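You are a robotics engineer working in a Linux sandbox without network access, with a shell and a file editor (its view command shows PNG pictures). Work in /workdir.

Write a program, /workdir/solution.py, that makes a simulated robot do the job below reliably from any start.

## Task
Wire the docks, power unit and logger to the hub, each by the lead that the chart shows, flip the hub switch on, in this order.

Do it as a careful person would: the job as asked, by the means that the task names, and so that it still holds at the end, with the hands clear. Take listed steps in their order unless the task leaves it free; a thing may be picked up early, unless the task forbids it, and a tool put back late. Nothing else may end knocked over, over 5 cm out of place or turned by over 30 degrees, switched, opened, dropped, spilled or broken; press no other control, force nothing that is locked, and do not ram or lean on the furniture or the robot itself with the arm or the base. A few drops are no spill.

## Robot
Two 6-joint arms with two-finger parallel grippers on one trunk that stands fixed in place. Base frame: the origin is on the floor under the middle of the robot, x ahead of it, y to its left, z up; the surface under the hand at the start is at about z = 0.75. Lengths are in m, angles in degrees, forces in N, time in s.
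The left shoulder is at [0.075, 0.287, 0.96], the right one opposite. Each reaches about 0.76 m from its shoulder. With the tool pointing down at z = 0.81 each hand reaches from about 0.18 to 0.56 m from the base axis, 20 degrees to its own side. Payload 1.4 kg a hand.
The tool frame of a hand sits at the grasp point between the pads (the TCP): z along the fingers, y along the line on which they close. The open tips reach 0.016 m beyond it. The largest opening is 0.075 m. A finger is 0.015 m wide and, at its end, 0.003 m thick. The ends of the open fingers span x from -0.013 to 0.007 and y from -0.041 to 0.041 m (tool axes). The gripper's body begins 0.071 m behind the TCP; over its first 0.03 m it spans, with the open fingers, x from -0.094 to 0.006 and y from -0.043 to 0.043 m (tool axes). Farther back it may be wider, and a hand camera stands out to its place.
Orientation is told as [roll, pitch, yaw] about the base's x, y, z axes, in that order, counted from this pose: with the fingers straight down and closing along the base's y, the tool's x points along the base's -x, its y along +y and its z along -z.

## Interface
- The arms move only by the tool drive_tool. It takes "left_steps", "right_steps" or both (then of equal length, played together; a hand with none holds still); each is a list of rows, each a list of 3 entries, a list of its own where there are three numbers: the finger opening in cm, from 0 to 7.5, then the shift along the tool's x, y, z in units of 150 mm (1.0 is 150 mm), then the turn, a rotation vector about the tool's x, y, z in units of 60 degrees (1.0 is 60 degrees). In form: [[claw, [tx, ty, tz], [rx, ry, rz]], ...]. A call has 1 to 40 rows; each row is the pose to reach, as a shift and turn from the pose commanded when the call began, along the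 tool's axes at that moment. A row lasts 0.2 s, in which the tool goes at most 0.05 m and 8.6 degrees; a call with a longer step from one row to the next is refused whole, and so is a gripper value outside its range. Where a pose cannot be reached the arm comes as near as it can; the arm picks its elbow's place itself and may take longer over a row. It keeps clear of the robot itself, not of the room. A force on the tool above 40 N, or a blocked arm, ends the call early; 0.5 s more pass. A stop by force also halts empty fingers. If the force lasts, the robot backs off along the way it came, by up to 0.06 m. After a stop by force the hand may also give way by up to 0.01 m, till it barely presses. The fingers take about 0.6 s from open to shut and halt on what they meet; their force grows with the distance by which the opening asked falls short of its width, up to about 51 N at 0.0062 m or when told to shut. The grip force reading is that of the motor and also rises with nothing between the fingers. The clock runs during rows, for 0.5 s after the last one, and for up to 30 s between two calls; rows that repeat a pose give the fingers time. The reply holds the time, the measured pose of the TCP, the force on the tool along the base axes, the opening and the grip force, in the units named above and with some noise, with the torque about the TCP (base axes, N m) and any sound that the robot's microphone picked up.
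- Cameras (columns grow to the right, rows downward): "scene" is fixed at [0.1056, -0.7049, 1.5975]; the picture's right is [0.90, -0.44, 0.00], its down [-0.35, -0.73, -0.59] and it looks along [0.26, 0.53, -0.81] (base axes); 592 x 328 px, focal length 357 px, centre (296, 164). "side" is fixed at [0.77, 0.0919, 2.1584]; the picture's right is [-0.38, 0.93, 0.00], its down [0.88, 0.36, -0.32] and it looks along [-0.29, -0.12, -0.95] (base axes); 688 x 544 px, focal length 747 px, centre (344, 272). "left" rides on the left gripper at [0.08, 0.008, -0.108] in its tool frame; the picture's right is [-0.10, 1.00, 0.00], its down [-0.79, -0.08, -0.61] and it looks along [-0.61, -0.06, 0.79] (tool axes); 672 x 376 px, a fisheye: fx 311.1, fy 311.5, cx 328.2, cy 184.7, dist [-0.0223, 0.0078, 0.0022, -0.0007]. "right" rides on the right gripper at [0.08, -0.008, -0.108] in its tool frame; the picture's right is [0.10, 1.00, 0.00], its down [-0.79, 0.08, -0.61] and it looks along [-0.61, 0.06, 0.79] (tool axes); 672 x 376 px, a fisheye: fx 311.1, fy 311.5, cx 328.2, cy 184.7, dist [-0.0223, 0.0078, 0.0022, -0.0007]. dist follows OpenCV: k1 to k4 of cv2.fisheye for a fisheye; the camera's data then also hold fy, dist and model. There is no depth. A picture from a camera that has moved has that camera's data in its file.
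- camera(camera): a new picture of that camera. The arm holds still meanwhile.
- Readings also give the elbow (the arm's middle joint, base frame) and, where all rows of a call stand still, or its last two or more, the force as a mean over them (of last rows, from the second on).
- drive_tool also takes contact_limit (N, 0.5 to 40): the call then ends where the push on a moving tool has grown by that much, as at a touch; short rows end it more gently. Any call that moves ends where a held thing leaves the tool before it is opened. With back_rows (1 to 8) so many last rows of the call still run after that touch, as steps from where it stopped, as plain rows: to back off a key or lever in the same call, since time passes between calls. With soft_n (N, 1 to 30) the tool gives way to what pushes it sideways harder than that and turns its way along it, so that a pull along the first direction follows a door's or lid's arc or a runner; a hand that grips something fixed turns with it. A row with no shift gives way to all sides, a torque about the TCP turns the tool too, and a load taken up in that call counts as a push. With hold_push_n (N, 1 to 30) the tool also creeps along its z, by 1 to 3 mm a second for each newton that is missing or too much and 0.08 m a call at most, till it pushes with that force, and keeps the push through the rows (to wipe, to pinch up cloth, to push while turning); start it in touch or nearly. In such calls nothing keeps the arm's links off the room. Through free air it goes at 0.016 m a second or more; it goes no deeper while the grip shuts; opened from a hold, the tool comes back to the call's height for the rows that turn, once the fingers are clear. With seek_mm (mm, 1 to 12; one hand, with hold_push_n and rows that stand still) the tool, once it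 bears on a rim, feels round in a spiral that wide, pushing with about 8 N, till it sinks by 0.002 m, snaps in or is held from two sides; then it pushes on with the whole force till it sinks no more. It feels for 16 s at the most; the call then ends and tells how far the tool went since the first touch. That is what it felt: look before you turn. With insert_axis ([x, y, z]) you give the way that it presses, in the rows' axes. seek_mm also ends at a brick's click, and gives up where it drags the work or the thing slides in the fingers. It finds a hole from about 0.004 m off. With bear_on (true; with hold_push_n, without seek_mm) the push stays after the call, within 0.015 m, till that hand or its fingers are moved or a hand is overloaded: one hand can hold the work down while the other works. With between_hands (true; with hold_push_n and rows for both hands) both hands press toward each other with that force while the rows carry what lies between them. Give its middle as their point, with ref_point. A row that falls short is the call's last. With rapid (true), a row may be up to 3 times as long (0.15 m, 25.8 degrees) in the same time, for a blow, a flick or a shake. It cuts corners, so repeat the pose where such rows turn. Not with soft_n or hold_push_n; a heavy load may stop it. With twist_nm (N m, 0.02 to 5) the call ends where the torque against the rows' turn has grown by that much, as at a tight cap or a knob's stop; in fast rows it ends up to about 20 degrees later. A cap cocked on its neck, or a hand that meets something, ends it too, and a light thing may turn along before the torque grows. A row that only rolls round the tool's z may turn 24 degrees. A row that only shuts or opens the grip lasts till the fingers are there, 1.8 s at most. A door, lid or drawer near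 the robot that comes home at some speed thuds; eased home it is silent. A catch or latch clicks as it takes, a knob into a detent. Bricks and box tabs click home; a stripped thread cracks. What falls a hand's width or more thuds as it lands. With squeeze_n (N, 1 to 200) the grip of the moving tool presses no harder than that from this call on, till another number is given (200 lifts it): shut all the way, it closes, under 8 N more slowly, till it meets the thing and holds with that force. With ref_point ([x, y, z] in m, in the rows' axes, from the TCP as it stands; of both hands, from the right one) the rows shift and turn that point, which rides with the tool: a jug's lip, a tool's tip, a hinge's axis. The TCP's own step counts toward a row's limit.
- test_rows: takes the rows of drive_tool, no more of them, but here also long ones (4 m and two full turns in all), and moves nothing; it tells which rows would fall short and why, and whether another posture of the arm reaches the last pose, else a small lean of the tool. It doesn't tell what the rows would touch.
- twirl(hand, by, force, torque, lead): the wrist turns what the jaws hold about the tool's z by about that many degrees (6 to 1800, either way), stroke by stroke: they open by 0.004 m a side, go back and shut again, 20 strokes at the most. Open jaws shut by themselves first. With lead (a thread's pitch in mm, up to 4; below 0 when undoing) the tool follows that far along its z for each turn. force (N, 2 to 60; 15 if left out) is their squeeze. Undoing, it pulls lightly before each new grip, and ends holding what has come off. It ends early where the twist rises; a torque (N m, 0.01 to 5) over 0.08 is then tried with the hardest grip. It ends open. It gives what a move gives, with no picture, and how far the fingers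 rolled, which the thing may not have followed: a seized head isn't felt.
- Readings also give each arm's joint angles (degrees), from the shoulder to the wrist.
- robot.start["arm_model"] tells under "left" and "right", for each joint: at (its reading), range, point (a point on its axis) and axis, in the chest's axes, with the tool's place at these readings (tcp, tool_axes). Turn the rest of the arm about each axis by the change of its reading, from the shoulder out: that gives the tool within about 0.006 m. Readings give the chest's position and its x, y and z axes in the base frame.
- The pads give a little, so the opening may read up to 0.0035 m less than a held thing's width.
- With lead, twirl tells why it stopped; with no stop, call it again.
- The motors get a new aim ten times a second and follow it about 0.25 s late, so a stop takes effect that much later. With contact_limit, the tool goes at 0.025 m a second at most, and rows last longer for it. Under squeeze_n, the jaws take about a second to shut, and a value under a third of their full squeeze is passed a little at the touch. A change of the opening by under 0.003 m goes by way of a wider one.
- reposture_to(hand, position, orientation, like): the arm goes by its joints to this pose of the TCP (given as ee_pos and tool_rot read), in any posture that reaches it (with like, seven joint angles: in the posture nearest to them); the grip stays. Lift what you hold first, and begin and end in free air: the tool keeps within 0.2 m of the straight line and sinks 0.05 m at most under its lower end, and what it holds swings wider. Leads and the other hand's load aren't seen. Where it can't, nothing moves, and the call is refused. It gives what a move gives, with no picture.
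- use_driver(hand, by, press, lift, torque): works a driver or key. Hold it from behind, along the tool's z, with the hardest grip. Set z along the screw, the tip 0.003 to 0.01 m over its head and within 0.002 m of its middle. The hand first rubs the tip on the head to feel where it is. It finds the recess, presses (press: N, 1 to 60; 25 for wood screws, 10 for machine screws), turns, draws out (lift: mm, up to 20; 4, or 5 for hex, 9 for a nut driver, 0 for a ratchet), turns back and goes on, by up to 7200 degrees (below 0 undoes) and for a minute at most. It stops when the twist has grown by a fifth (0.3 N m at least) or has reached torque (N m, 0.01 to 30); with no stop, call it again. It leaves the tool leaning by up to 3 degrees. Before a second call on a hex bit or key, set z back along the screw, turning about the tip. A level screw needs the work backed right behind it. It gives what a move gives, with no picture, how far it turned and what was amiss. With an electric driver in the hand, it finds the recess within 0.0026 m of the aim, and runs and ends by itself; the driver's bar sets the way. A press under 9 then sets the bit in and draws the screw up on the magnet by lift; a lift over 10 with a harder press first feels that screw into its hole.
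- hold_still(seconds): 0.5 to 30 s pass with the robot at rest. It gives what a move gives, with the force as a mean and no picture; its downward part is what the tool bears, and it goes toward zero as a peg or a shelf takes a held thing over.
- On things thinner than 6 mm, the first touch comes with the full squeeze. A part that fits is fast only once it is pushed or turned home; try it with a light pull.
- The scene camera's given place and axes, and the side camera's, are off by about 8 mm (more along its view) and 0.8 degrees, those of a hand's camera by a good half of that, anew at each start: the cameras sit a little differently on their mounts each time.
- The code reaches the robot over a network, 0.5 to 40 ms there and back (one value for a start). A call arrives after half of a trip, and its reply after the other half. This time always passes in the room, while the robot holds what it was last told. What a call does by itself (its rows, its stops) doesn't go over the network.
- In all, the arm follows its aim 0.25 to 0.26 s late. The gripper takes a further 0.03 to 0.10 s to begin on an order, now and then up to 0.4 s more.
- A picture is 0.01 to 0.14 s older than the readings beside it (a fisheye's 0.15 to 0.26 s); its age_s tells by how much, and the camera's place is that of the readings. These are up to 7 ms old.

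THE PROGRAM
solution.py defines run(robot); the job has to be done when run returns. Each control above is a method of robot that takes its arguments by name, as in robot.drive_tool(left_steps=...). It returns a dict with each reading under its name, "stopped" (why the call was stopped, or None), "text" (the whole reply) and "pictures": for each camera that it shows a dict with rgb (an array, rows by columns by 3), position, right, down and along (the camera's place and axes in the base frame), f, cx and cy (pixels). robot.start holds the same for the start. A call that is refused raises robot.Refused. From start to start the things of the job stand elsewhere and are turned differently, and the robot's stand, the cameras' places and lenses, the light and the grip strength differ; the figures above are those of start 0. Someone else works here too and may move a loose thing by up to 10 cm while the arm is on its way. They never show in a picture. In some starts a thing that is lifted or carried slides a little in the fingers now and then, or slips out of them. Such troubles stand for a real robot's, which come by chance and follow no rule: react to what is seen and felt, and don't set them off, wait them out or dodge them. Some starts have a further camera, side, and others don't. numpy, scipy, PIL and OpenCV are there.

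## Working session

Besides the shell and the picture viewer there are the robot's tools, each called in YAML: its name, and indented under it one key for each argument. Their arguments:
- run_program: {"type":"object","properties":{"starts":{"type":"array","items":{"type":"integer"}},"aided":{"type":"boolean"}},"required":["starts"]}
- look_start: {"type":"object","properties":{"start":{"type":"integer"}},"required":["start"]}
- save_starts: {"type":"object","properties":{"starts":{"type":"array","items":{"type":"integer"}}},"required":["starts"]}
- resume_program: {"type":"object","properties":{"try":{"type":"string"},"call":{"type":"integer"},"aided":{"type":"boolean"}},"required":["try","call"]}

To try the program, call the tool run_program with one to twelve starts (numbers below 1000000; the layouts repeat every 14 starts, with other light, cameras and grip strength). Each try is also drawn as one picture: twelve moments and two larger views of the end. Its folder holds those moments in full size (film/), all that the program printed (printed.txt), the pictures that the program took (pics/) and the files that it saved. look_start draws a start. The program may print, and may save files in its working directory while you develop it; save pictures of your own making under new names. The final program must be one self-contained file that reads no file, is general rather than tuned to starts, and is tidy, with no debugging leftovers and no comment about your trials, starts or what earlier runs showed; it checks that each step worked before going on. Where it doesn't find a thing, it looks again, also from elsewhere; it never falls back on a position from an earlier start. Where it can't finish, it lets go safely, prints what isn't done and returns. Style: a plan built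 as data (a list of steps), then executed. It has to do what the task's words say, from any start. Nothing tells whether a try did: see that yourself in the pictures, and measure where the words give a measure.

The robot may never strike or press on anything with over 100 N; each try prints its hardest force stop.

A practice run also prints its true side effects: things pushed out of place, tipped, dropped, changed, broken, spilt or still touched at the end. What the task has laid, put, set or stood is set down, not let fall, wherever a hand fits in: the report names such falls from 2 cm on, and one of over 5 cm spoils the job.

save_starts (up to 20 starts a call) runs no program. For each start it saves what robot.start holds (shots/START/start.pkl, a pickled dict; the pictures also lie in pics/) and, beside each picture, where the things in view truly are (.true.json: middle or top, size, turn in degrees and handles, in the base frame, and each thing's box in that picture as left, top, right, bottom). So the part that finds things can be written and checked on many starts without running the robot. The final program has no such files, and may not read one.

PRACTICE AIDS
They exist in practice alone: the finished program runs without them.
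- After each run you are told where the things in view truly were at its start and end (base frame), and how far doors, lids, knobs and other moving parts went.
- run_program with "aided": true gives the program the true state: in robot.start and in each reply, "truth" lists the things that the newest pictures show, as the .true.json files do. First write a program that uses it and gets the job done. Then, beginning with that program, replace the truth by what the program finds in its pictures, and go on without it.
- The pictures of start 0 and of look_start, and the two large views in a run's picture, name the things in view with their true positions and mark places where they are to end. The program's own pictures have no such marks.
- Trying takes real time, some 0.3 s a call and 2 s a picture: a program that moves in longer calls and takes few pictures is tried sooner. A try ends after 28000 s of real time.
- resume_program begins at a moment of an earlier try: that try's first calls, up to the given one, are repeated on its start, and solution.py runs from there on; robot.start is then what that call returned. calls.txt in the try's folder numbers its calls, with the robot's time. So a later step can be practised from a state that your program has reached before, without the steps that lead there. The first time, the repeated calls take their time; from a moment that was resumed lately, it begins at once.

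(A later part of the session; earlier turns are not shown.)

```bash
cd /workdir; cat src/d_plug.py; cat dev/c1.py
```

```text
# ---------------------------------------------------------------- the plugs
# A plug's frame lies in the face of its body from which the metal end stands out. z points
# to the tip, x along the wide side.

BODY = 0.025
MIDDLE = np.array([0, 0, -BODY / 2])
CORD_END = np.array([0, 0, -0.035])
CORD = 0.29
END_FOR_END = Pose(2 * MIDDLE, about(Y, 180))


def prism_edges(width, thickness, bevel, z0, z1, taper=1.0):
    """The edges of a bevelled bar: both ends, and the normals of the faces on the left and right."""
    x, y = width / 2, thickness / 2
    ring = np.array([[x, y - bevel, 0], [x - bevel, y, 0], [bevel - x, y, 0], [-x, y - bevel, 0]])
    ring, after = np.vstack([ring, -ring]), np.roll(np.arange(8), -1)
    low, high = taper * ring + z0 * Z, ring + z1 * Z
    faces, caps = unit(np.cross(low[after] - low, high - low)), np.tile(Z, (8, 1))
    return np.concatenate([np.stack(edges, 1) for edges in ((low[after], high[after], faces, faces[after]),
                                                            (high, high[after], caps, faces),
                                                            (low, low[after], faces, -caps))])


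class Plug:
    """A kind of plug: width, thickness and bevel of its body and its metal end, and that end's length."""

    def __init__(self, name, body, metal, length):
        self.name, self.size, self.tip, self.round = name, np.array(body[:2]), length * Z, body[0] == body[1]
        parts = [prism_edges(*body, -BODY, 0), prism_edges(0.007, 0.007, 0.002, CORD_END[2], -BODY, 0.65),
                 prism_edges(*metal, 0, length)]
        self.edges, self.part = np.concatenate(parts), np.repeat([0, 1, 2], 24)
        self.corners, self.ends = np.unique(self.edges[:, :2].reshape(-1, 3).round(6), axis=0, return_inverse=True)
        self.crease = (np.abs(self.edges[:, 2:, 1]).max(1) > 0.9) & (self.part == 0) & (not self.round)
        self.body = np.array([[*-self.size / 2, -BODY], [*self.size / 2, 0]])
        self.metal = np.array([[x * metal[0], 0, z * length] for x in (-0.3, 0, 0.3) for z in (0.2, 0.4, 0.6, 0.85)])


USB_A = Plug("USB-A", (0.0158, 0.0086, 0.0007), (0.012, 0.0045, 0.0003), 0.0095)
USB_C = Plug("USB-C", (0.0127, 0.008, 0.0006), (0.0085, 0.0028, 0.0008), 0.007)
USB_B = Plug("USB-B", (0.0147, 0.012, 0.0008), (0.012, 0.008, 0.002), 0.012)
BARREL = Plug("barrel", (0.0107, 0.0107, 0.0031), (0.0053, 0.0053, 0.0015), 0.010)


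class View:
    """A picture made ready to judge poses of a plug near a place, in the frame that origin is the pose of.

    In a hand's shade a white plug looks like the table. There only what is unlike the tone at the place counts.
    """

    def __init__(self, picture, colour, place, origin=Pose(), slack=0.0007, in_hand=False):
        self.picture, self.camera = picture, origin.inv() @ picture.pose
        self.distance = norm(place - self.camera.p)
        scale = picture.focal[0] / self.distance
        self.slack = slack * scale
        behind, covered = (cv2.resize(mask.astype(np.uint8), picture.log.shape[1::-1], interpolation=cv2.INTER_NEAREST) > 0
                           for mask in (picture.behind[colour], picture.depth < self.distance + 0.01))
        if in_hand and colour == "white":
            pixels = picture.project(place + RANDOM.normal(0, 0.003, (200, 3)), self.camera)
            free, tones = picture.sees(pixels, self.distance + 0.01), hues(picture.log)
            tones -= np.median(picture.sample(pixels[free] if free.sum() > 10 else pixels, tones), 0)
            like = -0.5 * np.clip(np.maximum(np.abs(tones[..., 2]) / 0.2 - 0.8, norm(tones[..., :2]) / 0.2 - 0.7), 0, 1)
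        else:
            like = picture.likeness(colour) - 0.5
            block = np.ones((int(0.012 * scale) * 2 + 3,) * 2, np.uint8)
            behind |= cv2.morphologyEx((like > -0.2).astype(np.uint8), cv2.MORPH_OPEN, block) > 0
        known = ~np.where(like > 0, behind, covered)
        self.like = like * known
        self.weight, self.vivid = 0.1 if colour == "white" else 0.2, colour in DOCK_Y
        amounts = np.dstack([self.like, known, np.ones_like(like)])
        self.sums = (np.cumsum(amounts, 1) - amounts / 2).astype(np.float32)
        self.layers = np.dstack([picture.log, ~covered]).astype(np.float32)

    def evidence(self, plug, poses, shifts=0.0, blur=1.0):
        """For each pose: colour in the outline, its area in view, colour on the metal, sharp edges and all edges in view."""
        seen = self.camera.inv() @ poses
        eye = seen.inv().p
        corners, metal = ((self.picture.project(seen @ points, Pose()) + shifts).astype(np.float32)
                          for points in (plug.corners, plug.metal))
        left, right = (eye @ plug.edges[:, k].T > dot(plug.edges[:, 0], plug.edges[:, k]) for k in (2, 3))
        pose, edge = np.nonzero(((left != right) | left & plug.crease) & (seen.p[:, 2:] > 0.08))
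        start = corners[pose, plug.ends[2 * edge]]
        run, outline = corners[pose, plug.ends[2 * edge + 1]] - start, right[pose, edge] * 1.0 - left[pose, edge]
        pixels = start[:, None] + run[:, None] * np.linspace(0.1, 0.9, 5, dtype=np.float32)[:, None]

        def total(amount):
            return np.bincount(pose, amount, len(poses))

        middles = np.where([True, False], corners.mean(1)[pose, None], pixels)
        across = self.picture.sample(pixels, self.sums) - self.picture.sample(middles, self.sums)
        inside, plastic = outline * run[:, 1] * across.mean(1).T, plug.part[edge] < 2
        crossings = (plug.body[:, None, None] - plug.metal) / (eye[:, None] - plug.metal + 1e-9)
        enter, leave = crossings.min(0).max(-1), crossings.max(0).min(-1)
        before, behind, like = (leave > enter) & (enter < 0), (leave > enter) & (enter > 0), self.picture.sample(metal, self.like)
        stray = (before * like + self.vivid * ~behind * np.maximum(like, 0)).mean(1) * total(inside[2] * ~plastic)
        aside = (blur * unit(run)[:, None, ::-1] * [1, -1]).astype(np.float32)
        one, two = (self.picture.sample(pixels + s * aside, self.layers) for s in (1, -1))
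        free = one[..., 3] * two[..., 3]
        contrast = norm(np.einsum("nkc,nk->nc", (one - two)[..., :3], free)) / (free.sum(1) + 0.1)
        shown = np.where(outline != 0, 1, 0.4) * np.where(plastic, 1, 1 - behind.mean(1)[pose])
        length = shown * norm(run) * free.mean(1)
        return (total(inside[0] * plastic), total(inside[1] * plastic), stray,
                total(length * contrast / (contrast + 0.2 * blur)), total(length))

    def score(self, plug, poses, shifts=0.0, blur=1.0):
        colour, _, stray, sharp, length = self.evidence(plug, poses, shifts, blur)
        return self.weight * (colour - stray) + 0.6 * (sharp - 0.3 * length)

    def agreement(self, plug, pose):
        """How well the colour fills the outline, from -1 to 1, and how sharp the edges are, from 0 to 1."""
        shifts = 0.5 * np.stack(np.meshgrid(range(-4, 5), range(-4, 5)), -1).reshape(-1, 1, 2)
        poses = pose.shifted(np.zeros((len(shifts), 3)))
        best = self.score(plug, poses, shifts).argmax()
        colour, area, _, sharp, length = (amount[best] for amount in self.evidence(plug, poses, shifts))
        return 2 * colour / max(area, 30), sharp / max(length, 30)


def fit_plug(plug, views, guess, spread, extra=lambda poses: 0, rounds=14, count=250):
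    """The plug's pose near the guess, and its score.

    spread is the doubt of the body's middle along the plug's axes, and about them in degrees.
    """
    def poses(v):
        turn = spin(v[..., 3:6])
        return guess @ Pose(v[..., :3] + MIDDLE - turn @ MIDDLE, turn)

    def score(v, progress):
        tried = poses(v)
        return extra(tried) + sum(view.score(plug, tried, v[:, None, 6 + 2 * k:8 + 2 * k], max(1, 2.5 - 2.5 * progress))
                                  for k, view in enumerate(views))

    turns = np.radians(spread[3:]) * [1, 1, 0.01 if plug.round else 1]
    spread = np.concatenate([spread[:3], turns, np.repeat([view.slack for view in views], 2)])
    best, points = anneal(score, np.diag(spread ** 2), rounds, count, 3 * count)
    return poses(best), points


def resting(plug):
    """A score for lying on the table, most likely flat."""
    def score(poses):
        low = (poses @ plug.corners)[..., 2].min(-1)
        rolled = np.minimum(np.abs(poses.x[:, 2]), np.abs(poses.y[:, 2]) + 0.08) * (not plug.round)
        tipped = np.hypot(poses.z[:, 2], rolled)
        return 8 * np.exp(-(tipped / 0.1) ** 2 - (low / 0.002) ** 2) - (np.minimum(low, 0) / 0.001) ** 2 - 2 * np.tanh(low / 0.01)
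    return score


def fit_resting(plug, views, starts):
    """The pose and score of a loose plug near one of these starts, whichever way it is rolled."""
    def best_of(poses):
        return max((fit_plug(plug, views, pose, [0.002, 0.002, 0.002, 8, 8, 20], resting(plug), 12, 150) for pose in poses),
                   key=lambda fit: fit[1])

    first = best_of([*starts, starts[-1] @ END_FOR_END])
    if plug.round:
        return first
    return max(first, best_of(first[0] @ Pose(R=about(Z, roll)) for roll in (50, 90, 130)), key=lambda fit: fit[1])


def search_plugs(plug, colour, pictures, allowed, most):
    """Plugs of this colour in pictures from above, the likeliest first, each as score and pose."""
    yaws, heights = np.meshgrid(np.arange(0, 360, 20), [plug.size[1] / 2, 0.016, 0.032, 0.05, 0.075, 0.105])
    turns = about(Z, yaws.ravel()) @ about(X, np.where(heights.ravel() > 0.01, 112, 90))
    views = [View(picture, colour, picture.pose.p * [1, 1, 0.1], slack=0.0012) for picture in pictures]
    seeds = []
    for view, picture in zip(views, pictures):
        blobs = uniform_filter(np.maximum(view.like, 0), 7) - uniform_filter(picture.likeness(colour), 25) / 2
        rows, columns = np.nonzero((blobs == maximum_filter(blobs, 15)) & (blobs > 0.03))
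        rays = picture.ray(np.column_stack([columns, rows])[np.argsort(-blobs[rows, columns])])
        spots = picture.pose.p + rays[:, None] * ((picture.pose.p[2] - heights.ravel()) / np.maximum(-rays[:, 2:], 0.01))[..., None]
        for spot in spots[allowed(spots).any(1)][:12]:
            poses = Pose(spot - turns @ MIDDLE, turns)[allowed(spot)]
            scores = resting(plug)(poses) + sum(view.score(plug, poses, blur=2) for view in views)
            seeds.append((scores.max(), poses[scores.argmax()]))
    found = []
    for _, seed in sorted(seeds, key=lambda s: -s[0]):
        if len(found) < most and all(norm(seed @ MIDDLE - pose @ MIDDLE) > 0.015 for _, pose in found):
            fits = [fit_plug(plug, views, start, [0.003, 0.004, 0.003, 12, 12, 20], resting(plug), 9, 150)[::-1]
                    for start in (seed, seed @ END_FOR_END)]
            found.append(max(fits, key=lambda fit: fit[0]))
    return sorted(found, key=lambda fit: -fit[0])


def slack_lead(start, out, end, into):
    """Points along a lead that leaves its two ends in these directions."""
    t, reach = np.linspace(0, 1, 30)[:, None], np.linspace(0.02, 0.25, 24)[:, None, None]
    curves = ((1 - t) ** 3 * start + 3 * t * (1 - t) ** 2 * (start + reach * out)
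              + 3 * t * t * (1 - t) * (end + reach * into) + t ** 3 * end)
    curves[..., 2] = np.maximum(curves[..., 2], 0.002)
    return curves[np.abs(norm(np.diff(curves, axis=1)).sum(1) - CORD).argmin()]


def trace_lead(curve, colour, pictures):
    """Bends the curve onto the lead in these pictures."""
    t = np.linspace(0, np.pi, len(curve))[:, None]
    bumps, maps = np.sin(t * [1, 2, 3]) * np.sin(t) ** 0.7, []
    for picture in pictures:
        view = View(picture, colour, curve.mean(0))
        away = cv2.distanceTransform((view.like < 0.01).astype(np.uint8), cv2.DIST_L2, 3)
        maps.append(np.where(view.like == 0, np.minimum(away, 4), away))

    def score(v, progress):
        curves = curve + bumps @ v.reshape(-1, 3, 3)
        seen = sum(np.exp(-picture.sample(picture.project(curves), away) / (12 - 8 * progress)).sum(-1)
                   for picture, away in zip(pictures, maps))
        stretch = norm(np.diff(curves, axis=1)).sum(1) - CORD
        return seen - (stretch / 0.015) ** 2 + 200 * np.minimum(curves[..., 2], 0).sum(-1)

    bends = anneal(score, np.diag(np.repeat([0.035, 0.02, 0.012], 3) ** 2), 14, 300, 2000)[0]
    return curve + bumps @ bends.reshape(3, 3)

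from ed import *
A,F,G='e_arm','f_plan','g_job'
def rep(f,a,b):
    p=f'/workdir/src/{f}.py'; s=open(p).read(); assert s.count(a)==1,(f,s.count(a),a); open(p,'w').write(s.replace(a,b))
def span(f,a,b,new):
    p=f'/workdir/src/{f}.py'; s=open(p).read(); assert s.count(a)==1,(f,a); i=s.index(a); j=s.index(b,i) if b else len(s); open(p,'w').write(s[:i]+new+s[j:])
if __name__=='__main__':
    rep(A,'OPEN = 0.075\n','LEDGE = TRUNK[:1] + [0, 0, 0, 0.04, 0, 0.025]  # what the trunk may hide from a camera\nOPEN = 0.075\n')
    rep(A,'hidden(base @ targets - 0.03 * X, base @ (tools @ LENS), TRUNK)','hidden(base @ targets, base @ (tools @ LENS), LEDGE)')
    rep(A,'box_solid(*TRUNK[0])','box_solid(*LEDGE[0])')
    # the thicket
    rep(A,'''        return cost + sum(3 * np.exp''','''        cost = cost + 6 * self.rig.thicket(middles[..., self.HOOKS, :]).max(-1)
        return cost + sum(3 * np.exp''')
    rep(A,'''    BULKY =''','''    HOOKS = [0, 5, 13]  # the balls of the fingertips and the camera
    BULKY =''')
    span(A,'    def way_out(self):','    def back_off(self):','''    def way_out(self):
        """Postures that draw the empty fingers back along their own line, out of any loop of a lead, as far as there is room."""
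        backs = np.linspace(0, 0.16, 9)
        lifts = np.repeat([0, 0.4, 1], 5)[:, None]
        leans = np.tile([0 * X, X, -X, Y, -Y], (3, 1))[:, None]
        ways = self.model.tool(self.aim_q).backed(backs).shifted((lifts * np.maximum(backs - 0.04, 0))[..., None] * Z)
        ways = ways @ Pose(R=spin(3.5 * backs[:, None] * leans))
        q = self.model.joints(ways)
        near, crowd = self.nearness(q), self.crowding(q)
        free = (self.model.room(ways) > 1) & (near < max(near[0, 0], 3) + 0.5) & (crowd < crowd[0, 0] + 3)
        caught = 0.6 * self.rig.thicket(ways.p) + np.maximum(0.11 - ball_distance(ways.p, self.rig.lead, 0), 0)
        costs = np.where(np.cumprod(free | (backs == 0), 1), caught + 0.01 * backs + 0.015 * (lifts + norm(leans)), np.inf)
        way, end = np.unravel_index(costs.argmin(), costs.shape)
        note(self.hand, 'way out', way, end, mm(caught[way, [0, end]]))  #D
        return q[way, 1:end + 1]

''')
    rep(A,'''        self.pops = 0  # how many''','''        self.spans = NOWHERE[None, [0, 0]] * [[1], [-1]]  # both ends of each standing lead
        self.pops = 0  # how many''')
    rep(A,'''    def call(self, name, **arguments):''','''    def thicket(self, points):
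        """How deep these points are in the space that the standing leads could reach."""
        return np.maximum(CORD + 0.01 - norm(points[..., None, None, :] - self.spans).sum(-1).min(-1), 0)

    def call(self, name, **arguments):''')
    rep(A,'''            before = self.load and self.twist()
''','''            before, pops = self.load and self.twist(), self.rig.pops
            sunk = self.load and self.load.sunk(self.pose @ self.load.pose)
''')
    rep(A,'''            if self.load:
                self.load.twist =''','''            if sunk:
                self.rig.pops = max(self.rig.pops - 1, pops)  # one pop is that of the plug in hand
            if self.load:
                self.load.twist =''')
    rep(A,'''    def grip(self, opening):
        self.opening = opening
        if self.rig.call("drive_tool", **self.rows(Pose.join([self.aim] * 2)))["stopped"]:''','''    def grip(self, opening, rows=2, **squeeze):
        self.opening = opening
        if self.rig.call("drive_tool", **self.rows(Pose.join([self.aim] * rows)), **squeeze)["stopped"]:''')
    rep(F,'''    def follow(self, pose):''','''    def sunk(self, pose):
        """Whether the plug's tip is down in the socket at this pose."""
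        return norm(pose @ self.plug.tip - SOCKETS[self.socket] + 0.012 * Z) < 0.011

    def follow(self, pose):''')
    rep(F,'''        costs = (slips / 40 if plug.round else (rolls + slips) / 16) ** 2 + (skews / 18) ** 2 + cramp(arm.model.room(tools))
''','''        slants = np.degrees(np.arctan2(tools.x @ pose.z, tools.z @ pose.z))
        costs = ((slips / 40 if plug.round else (rolls + slips) / 16) ** 2 + (skews / 18) ** 2
                 + ((slants - SLANTS[rows]) / 5) ** 2 + cramp(arm.model.room(tools)))
''')
    rep(F,'''            costs[usable] = (self.hold_cost_near(arm, tools, grip_gap(plug, grips[usable]) + 0.009)
                             + cramp(arm.model.room(tools.shifted(0.04 * Z))) + (np.maximum(give - 6, 0) / 2.5) ** 2)''',
'''            costs[usable] = (self.hold_cost_near(arm, tools, grip_gap(plug, grips[usable]) + 0.009)
                             + cramp(arm.model.room(tools.shifted(0.04 * Z)))
                             + (np.maximum(give - 6, 0) / (1.8 if plug is USB_B else 2.5)) ** 2)''')
    rep(G,'''        rig.cords = np.vstack([NOWHERE, *self.arches.values()])
''','''        rig.cords = np.vstack([NOWHERE, *self.arches.values()])
        rig.spans = np.array([rig.spans[0]] + [[seat @ CORD_END for load, seat in plugs if load.colour == colour] for colour in self.arches])
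''')
    # inspection
    rep(G,'''            if framed(pictures[-1]) and (fill[-1] < least_fill or sharpness[-1] < LEAST_SHARPNESS - leniency):
                break
''','''            if framed(pictures[-1]) and (fill[-1] < least_fill or sharpness[-1] < LEAST_SHARPNESS - leniency):
                if convincing is None:
                    break
                pose, pictures, convincing = convincing, pictures[::-1], None
            elif framed(pictures[-1]) and sharpness[-1] > 0.57:
                convincing = pose
''')
```

```bash
cd /workdir/dev; cat wg.py; python3 wg.py 33 | cut -c1-200 | head -50; cat ../src/dbg.py
```

```text
from lib import *
import collections
rows=[]
for d in sorted(sum([glob.glob(f'/workdir/runs/{int(r):03d}_start*') for r in sys.argv[1:]],[])):
    notes=[re.match(r'\[(\d+) \d+s\] (.*)',l) for l in open(d+'/notes.txt')]; notes=[(int(m[1]),m[2]) for m in notes if m]
    want={n for n,x in notes if x.startswith(('press','wiggle','home','again'))}; tool={}
    with open(d+'/log.pkl','rb') as f:
        while True:
            try: n,name,a,r=pickle.load(f)
            except EOFError: break
            if n in want and name=='drive_tool':
                h='left' if 'left_steps' in a else 'right'; tool[n]=Rotation.from_euler('xyz',r[h+'_tool_rot'],degrees=True).as_matrix()@DOWN
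    cur=None
    for n,x in notes:
        if x.startswith('-----'): cur=x.split()[1:3]
        if x.startswith(('press','wiggle','home')) and n in tool:
            v=np.array(re.search(r'\[(.*?)\]',x)[1].split(),float); F=np.array(eval(re.findall(r'\[.*?\]',x)[1])); fw=unit(tool[n][:,2]*[1,1,0]); sd=np.cross(Z,fw)
            if x.startswith('press'): rows.append(dict(run=d[-11:],n=n,plug=cur[1],lean=degrees_between(tool[n][:,2],-Z),ev=[]))
            rows[-1]['ev'].append((x.split()[0],'True' in x,v@fw,v@sd,v[2],F@fw,F[2]))
pickle.dump(rows,open('wg.pkl','wb'))
for p in PLUGS:
    R=[r for r in rows if r['plug']==p]; S=lambda a:f'n={len(a)} mean {np.mean(a,0).round(1)} sd {np.std(a,0).round(1)}' if len(a) else '-'
    print(p,len(R))
    ok=[r for r in R if r['ev'][-1][1]]; direct=[r for r in ok if not any(e[0]=='wiggle' for e in r['ev'])]
    print('  direct, after press',S([r['ev'][0][2:] for r in direct]))
    print('  wiggled ok, after press',S([r['ev'][0][2:] for r in ok if r not in direct]))
    print('  wiggled ok, after wiggle',S([[e for e in r['ev'] if e[0]=='wiggle'][0][2:] for r in ok if r not in direct]))
    bad=[r for r in R if r not in ok and any(e[0]=='wiggle' for e in r['ev'])]
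    print('  failed, after press',S([r['ev'][0][2:] for r in bad]))
    print('  failed, after wiggle',S([[e for e in r['ev'] if e[0]=='wiggle'][0][2:] for r in bad]))
USB-A 31
  direct, after press n=20 mean [-1.4  0.1 -5.  -0.8  6.4] sd [0.9 0.9 0.7 1.1 1. ]
  wiggled ok, after press n=5 mean [-0.2 -0.5 -2.5 -0.7  8.1] sd [1.  1.5 0.3 1.1 0.7]
  wiggled ok, after wiggle n=5 mean [-1.5 -0.1 -5.1 -0.5  6. ] sd [1.1 0.8 0.4 0.7 0.8]
  failed, after press n=6 mean [-0.5 -1.3 -2.4 -0.6  7.6] sd [1.  1.3 0.7 0.6 0.5]
  failed, after wiggle n=6 mean [ 1.4 -2.5 -2.2 -0.3  7.4] sd [2.2 2.9 0.9 0.4 0.6]
USB-B 28
  direct, after press n=7 mean [-2.3 -0.  -6.5 -0.5  6.4] sd [0.7 0.9 1.7 1.1 1.1]
  wiggled ok, after press n=5 mean [-0.5 -0.5 -0.9 -2.   8.9] sd [1.  0.6 0.5 1.  1.9]
  wiggled ok, after wiggle n=5 mean [-2.4  0.2 -6.3 -0.4  5.9] sd [0.7 0.8 0.5 0.5 1.1]
  failed, after press n=16 mean [ 0.2 -0.2 -1.3 -2.7  9.9] sd [1.4 0.9 1.7 2.3 3. ]
  failed, after wiggle n=16 mean [ 1.4  0.  -1.3 -2.1  9. ] sd [2.6 1.7 2.3 1.2 2.3]
USB-C 28
  direct, after press n=18 mean [-0.7  0.4 -3.5 -0.6  6.6] sd [0.7 0.8 0.8 1.7 0.8]
  wiggled ok, after press n=6 mean [-0.7 -0.1 -2.3  0.1  6.9] sd [1.6 1.1 0.6 1.3 1. ]
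  wiggled ok, after wiggle n=6 mean [-0.5  0.4 -3.8 -0.7  7.5] sd [0.8 1.1 0.9 1.1 1. ]
  failed, after press n=4 mean [-0.5 -1.4 -1.2 -1.5  8.6] sd [0.9 1.3 0.8 0.4 1.4]
  failed, after wiggle n=4 mean [ 1.6 -3.8 -1.1 -0.3  7. ] sd [2.7 3.8 0.6 1.1 0.9]
barrel 12
  direct, after press n=12 mean [-1.6 -0.  -4.8 -1.1  6.5] sd [0.7 0.4 0.7 0.6 1. ]
  wiggled ok, after press -
  wiggled ok, after wiggle -
  failed, after press -
  failed, after wiggle -
# ---- development aids
import pickle, os, time, glob, traceback
np.set_printoptions(precision=4,suppress=True,linewidth=250)
cv2.setNumThreads(1)
COUNT=[0]; T0=time.time(); GLANCE=[True]; SHOWS=[0]
_call=Rig.call
def _logged(self,name,**a):
    if COUNT[0]>3300: raise SystemExit
    r=_call(self,name,**a); COUNT[0]+=1
    if not isinstance(self.robot,Fake):
        with open('log.pkl','ab') as f: pickle.dump((COUNT[0],name,a,{k:v for k,v in r.items() if k!='pictures' or name=='camera'}),f)
        if name=='test_rows' and 'short' in r['text']: note('   test:',extra(r)[:160])
        if name!='camera' and name!='test_rows' and extra(r).strip(' |'): note('   robot:',extra(r)[:300])
    return r
Rig.call=_logged
class Fake:
    Refused=KeyError
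    def __init__(s,start): s.start=pickle.load(open(f'/workdir/shots/{start}/start.pkl','rb')) if isinstance(start,int) else start
    def camera(s,camera): return s.next
def extra(r): return ' | '.join(l for l in r['text'].split('\n') if not l.startswith(('left_','right_','chest','clock','stops so far')) and 'joints allow' not in l)
def mm(v): return np.round(np.asarray(v,float)*1000,1)
def tw(v): return f'{mm(v[:3])}mm {np.round(np.degrees(v[3:]),1)}deg'
def desc(P): return f'{mm(P@MIDDLE)} yaw {np.degrees(np.arctan2(-P.z[0],P.z[1])):.1f} dip {-np.degrees(np.arcsin(P.z[2])):.1f} roll {np.degrees(np.arcsin(P.x[2])):.1f}'
def note(*a):
    with open('notes.txt','a') as f: print(f'[{COUNT[0]} {time.time()-T0:.0f}s]',*[str(x).replace('np.float64','').replace('np.float32','').replace('np.int64','') for x in a],file=f)
def draw_plug(im,pic,cam,plug,pose,sc=1,off=(0,0),col=(0,255,255)):
    eye=pose.inv()@cam.p
    for (a,b,n1,n2),cr in zip(plug.edges,plug.crease):
        f1,f2=(eye-a)@n1>0,(eye-a)@n2>0
        if f1!=f2 or (f1 and cr):
            px=(pic.project(pose@np.array([a,b]),cam)-off+.5)*sc-.5
            cv2.line(im,*[tuple(np.rint(p*8).astype(int).tolist()) for p in px],col,1,cv2.LINE_AA,3)
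def crop_plug(pic,cam,plug,pose,half=55,sc=2,raw=False):
    c=np.rint(pic.project(pose@MIDDLE,cam)).astype(int).clip(-50,750); off=c-half
    im=cv2.warpAffine(pic.rgb[...,::-1],np.float32([[sc,0,(-off[0]+.5)*sc-.5],[0,sc,(-off[1]+.5)*sc-.5]]),(2*half*sc,)*2,flags=cv2.INTER_CUBIC)
    if not raw: draw_plug(im,pic,cam,plug,pose,sc,off,(255,0,255))
    return im
_vinit=View.__init__
def _vi(self,picture,colour,place,origin=Pose(),slack=0.0007,in_hand=False):
    _vinit(self,picture,colour,place,origin,slack,in_hand); self.args=(colour,place,(np.array(origin.p),np.array(origin.R)),slack)
View.__init__=_vi
_pinit=Picture.__init__
def _pi(self,data): _pinit(self,data); self.data={k:v for k,v in data.items()}
Picture.__init__=_pi
def show(name,views,plug,pose,guess):
    os.makedirs('show',exist_ok=True); SHOWS[0]+=1; P=lambda p:(np.array(p.p),np.array(p.R))
    pickle.dump(([(v.picture.data,P(v.picture.pose),v.picture.depth.astype(np.float16),v.picture.behind[v.args[0]],v.args) for v in views],plug.name,P(pose),P(guess)),open(f'show/{COUNT[0]:04d}_{SHOWS[0]:03d}_{name}.pkl','wb'))
    im=np.hstack([crop_plug(v.picture,v.camera,plug,pose) for v in views])
    cv2.putText(im,f'{COUNT[0]} {name}',(2,12),0,0.45,(255,255,255),1); cv2.imwrite(f'show/{COUNT[0]:04d}_{SHOWS[0]:03d}_{name}.png',im)
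def glance(rig,name):
    if not GLANCE[0]: return
    os.makedirs('glance',exist_ok=True)
    im=rig.call('camera',camera='scene')['pictures']['scene']['rgb'][...,::-1].copy()
    cv2.putText(im,f'{COUNT[0]} {name}',(2,12),0,0.45,(0,255,255),1); cv2.imwrite(f'glance/{COUNT[0]:04d}_{name}.png',im)
def job_state(job):
    rig=job.rig; P=lambda p:(np.array(p.p),np.array(p.R))
    return dict(arms={h:(a.model.terms,a.model.covariance,[(q,*P(c),w) for q,c,w in a.model.sightings],P(a.model.mount),P(a.aim),a.opening,a.model.tips,a.resting) for h,a in rig.arms.items()},
        lead=rig.lead,arches=job.arches,readings={k:v for k,v in rig.readings.items() if k not in('pictures','truth')},
        seated={s:(l.colour,l.plug.name,l.far,P(seat),l.fast) for s,(l,seat) in job.seated.items()})
def save_state(job):
    job.rig.call('hold_still',seconds=0.5); pickle.dump(job_state(job),open(f'state_{len(job.seated)}_{COUNT[0]}.pkl','wb'))
    if len(job.seated)>=UNTIL[0]: raise SystemExit
PLUGS={p.name:p for p in (USB_A,USB_B,USB_C,BARREL)}
UNTIL=[99]
def restore(job,name,planner=True):
    d=pickle.load(open(name,'rb')); rig=job.rig
    for h,(t,c,s,mount,aim,op,tips,resting) in d['arms'].items():
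        a=rig.arms[h]; a.aim,a.opening,a.resting=Pose(*aim),op,resting
        m=a.model=Calibration(h,Pose(*mount)); m.terms,m.covariance,m.tips=t,c,tips
        m.sightings=[(q,Pose(cp,cR),w) for q,cp,cR,w in s]
    rig.readings.update(d['readings'])
    if planner: job.planner=Planner(rig)
    rig.lead,job.arches=d.get('lead',NOWHERE),d.get('arches',{})
    for s,(c,n,far,seat,*fast) in d['seated'].items():
        l=Load(rig,c,PLUGS[n],[s]); l.far=far; l.fast=bool(fast and fast[0]); job.seated[s]=l,Pose(*seat)
    job.note_obstacles()
def develop(robot,steps=range(99),resume=None,until=99):
    job=Job(robot); UNTIL[0]=until
    if resume:
        f=glob.glob(f'/workdir/runs/{resume[0]}/state_*_{resume[1]}.pkl')[0]; restore(job,f); COUNT[0]=resume[1]
    for k in steps:
        if k>=len(PLAN): break
        step,*arguments=PLAN[k]; note('=====',k,step,*arguments[:1])
        try:
            getattr(job,step)(*arguments)
            if k==0: save_state(job)
        except SystemExit: break
        except Exception as e:
            note('FAILED',traceback.format_exc()[-1200:] if not isinstance(e,Trouble) else e); print('failed at',k,e); glance(job.rig,'failed'); job.rig.lead=NOWHERE
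            job.ends=[e for e in job.ends if e[2] in job.seated]
            try: job.empty_hands()
            except Exception as e: note('FAILED again',e)
        if job.holder: break
    import resource; print('seated',len(job.seated),'calls',COUNT[0],'time',round(time.time()-T0),'cpu',round(time.process_time()),'MB',resource.getrusage(0).ru_maxrss//1024)
_jinit=Job.__init__
def _ji(self,robot):
    if 'left' not in robot.start.get('pictures',{}): robot.start['pictures']=Fake(0).start['pictures']
    _jinit(self,robot)
Job.__init__=_ji
```

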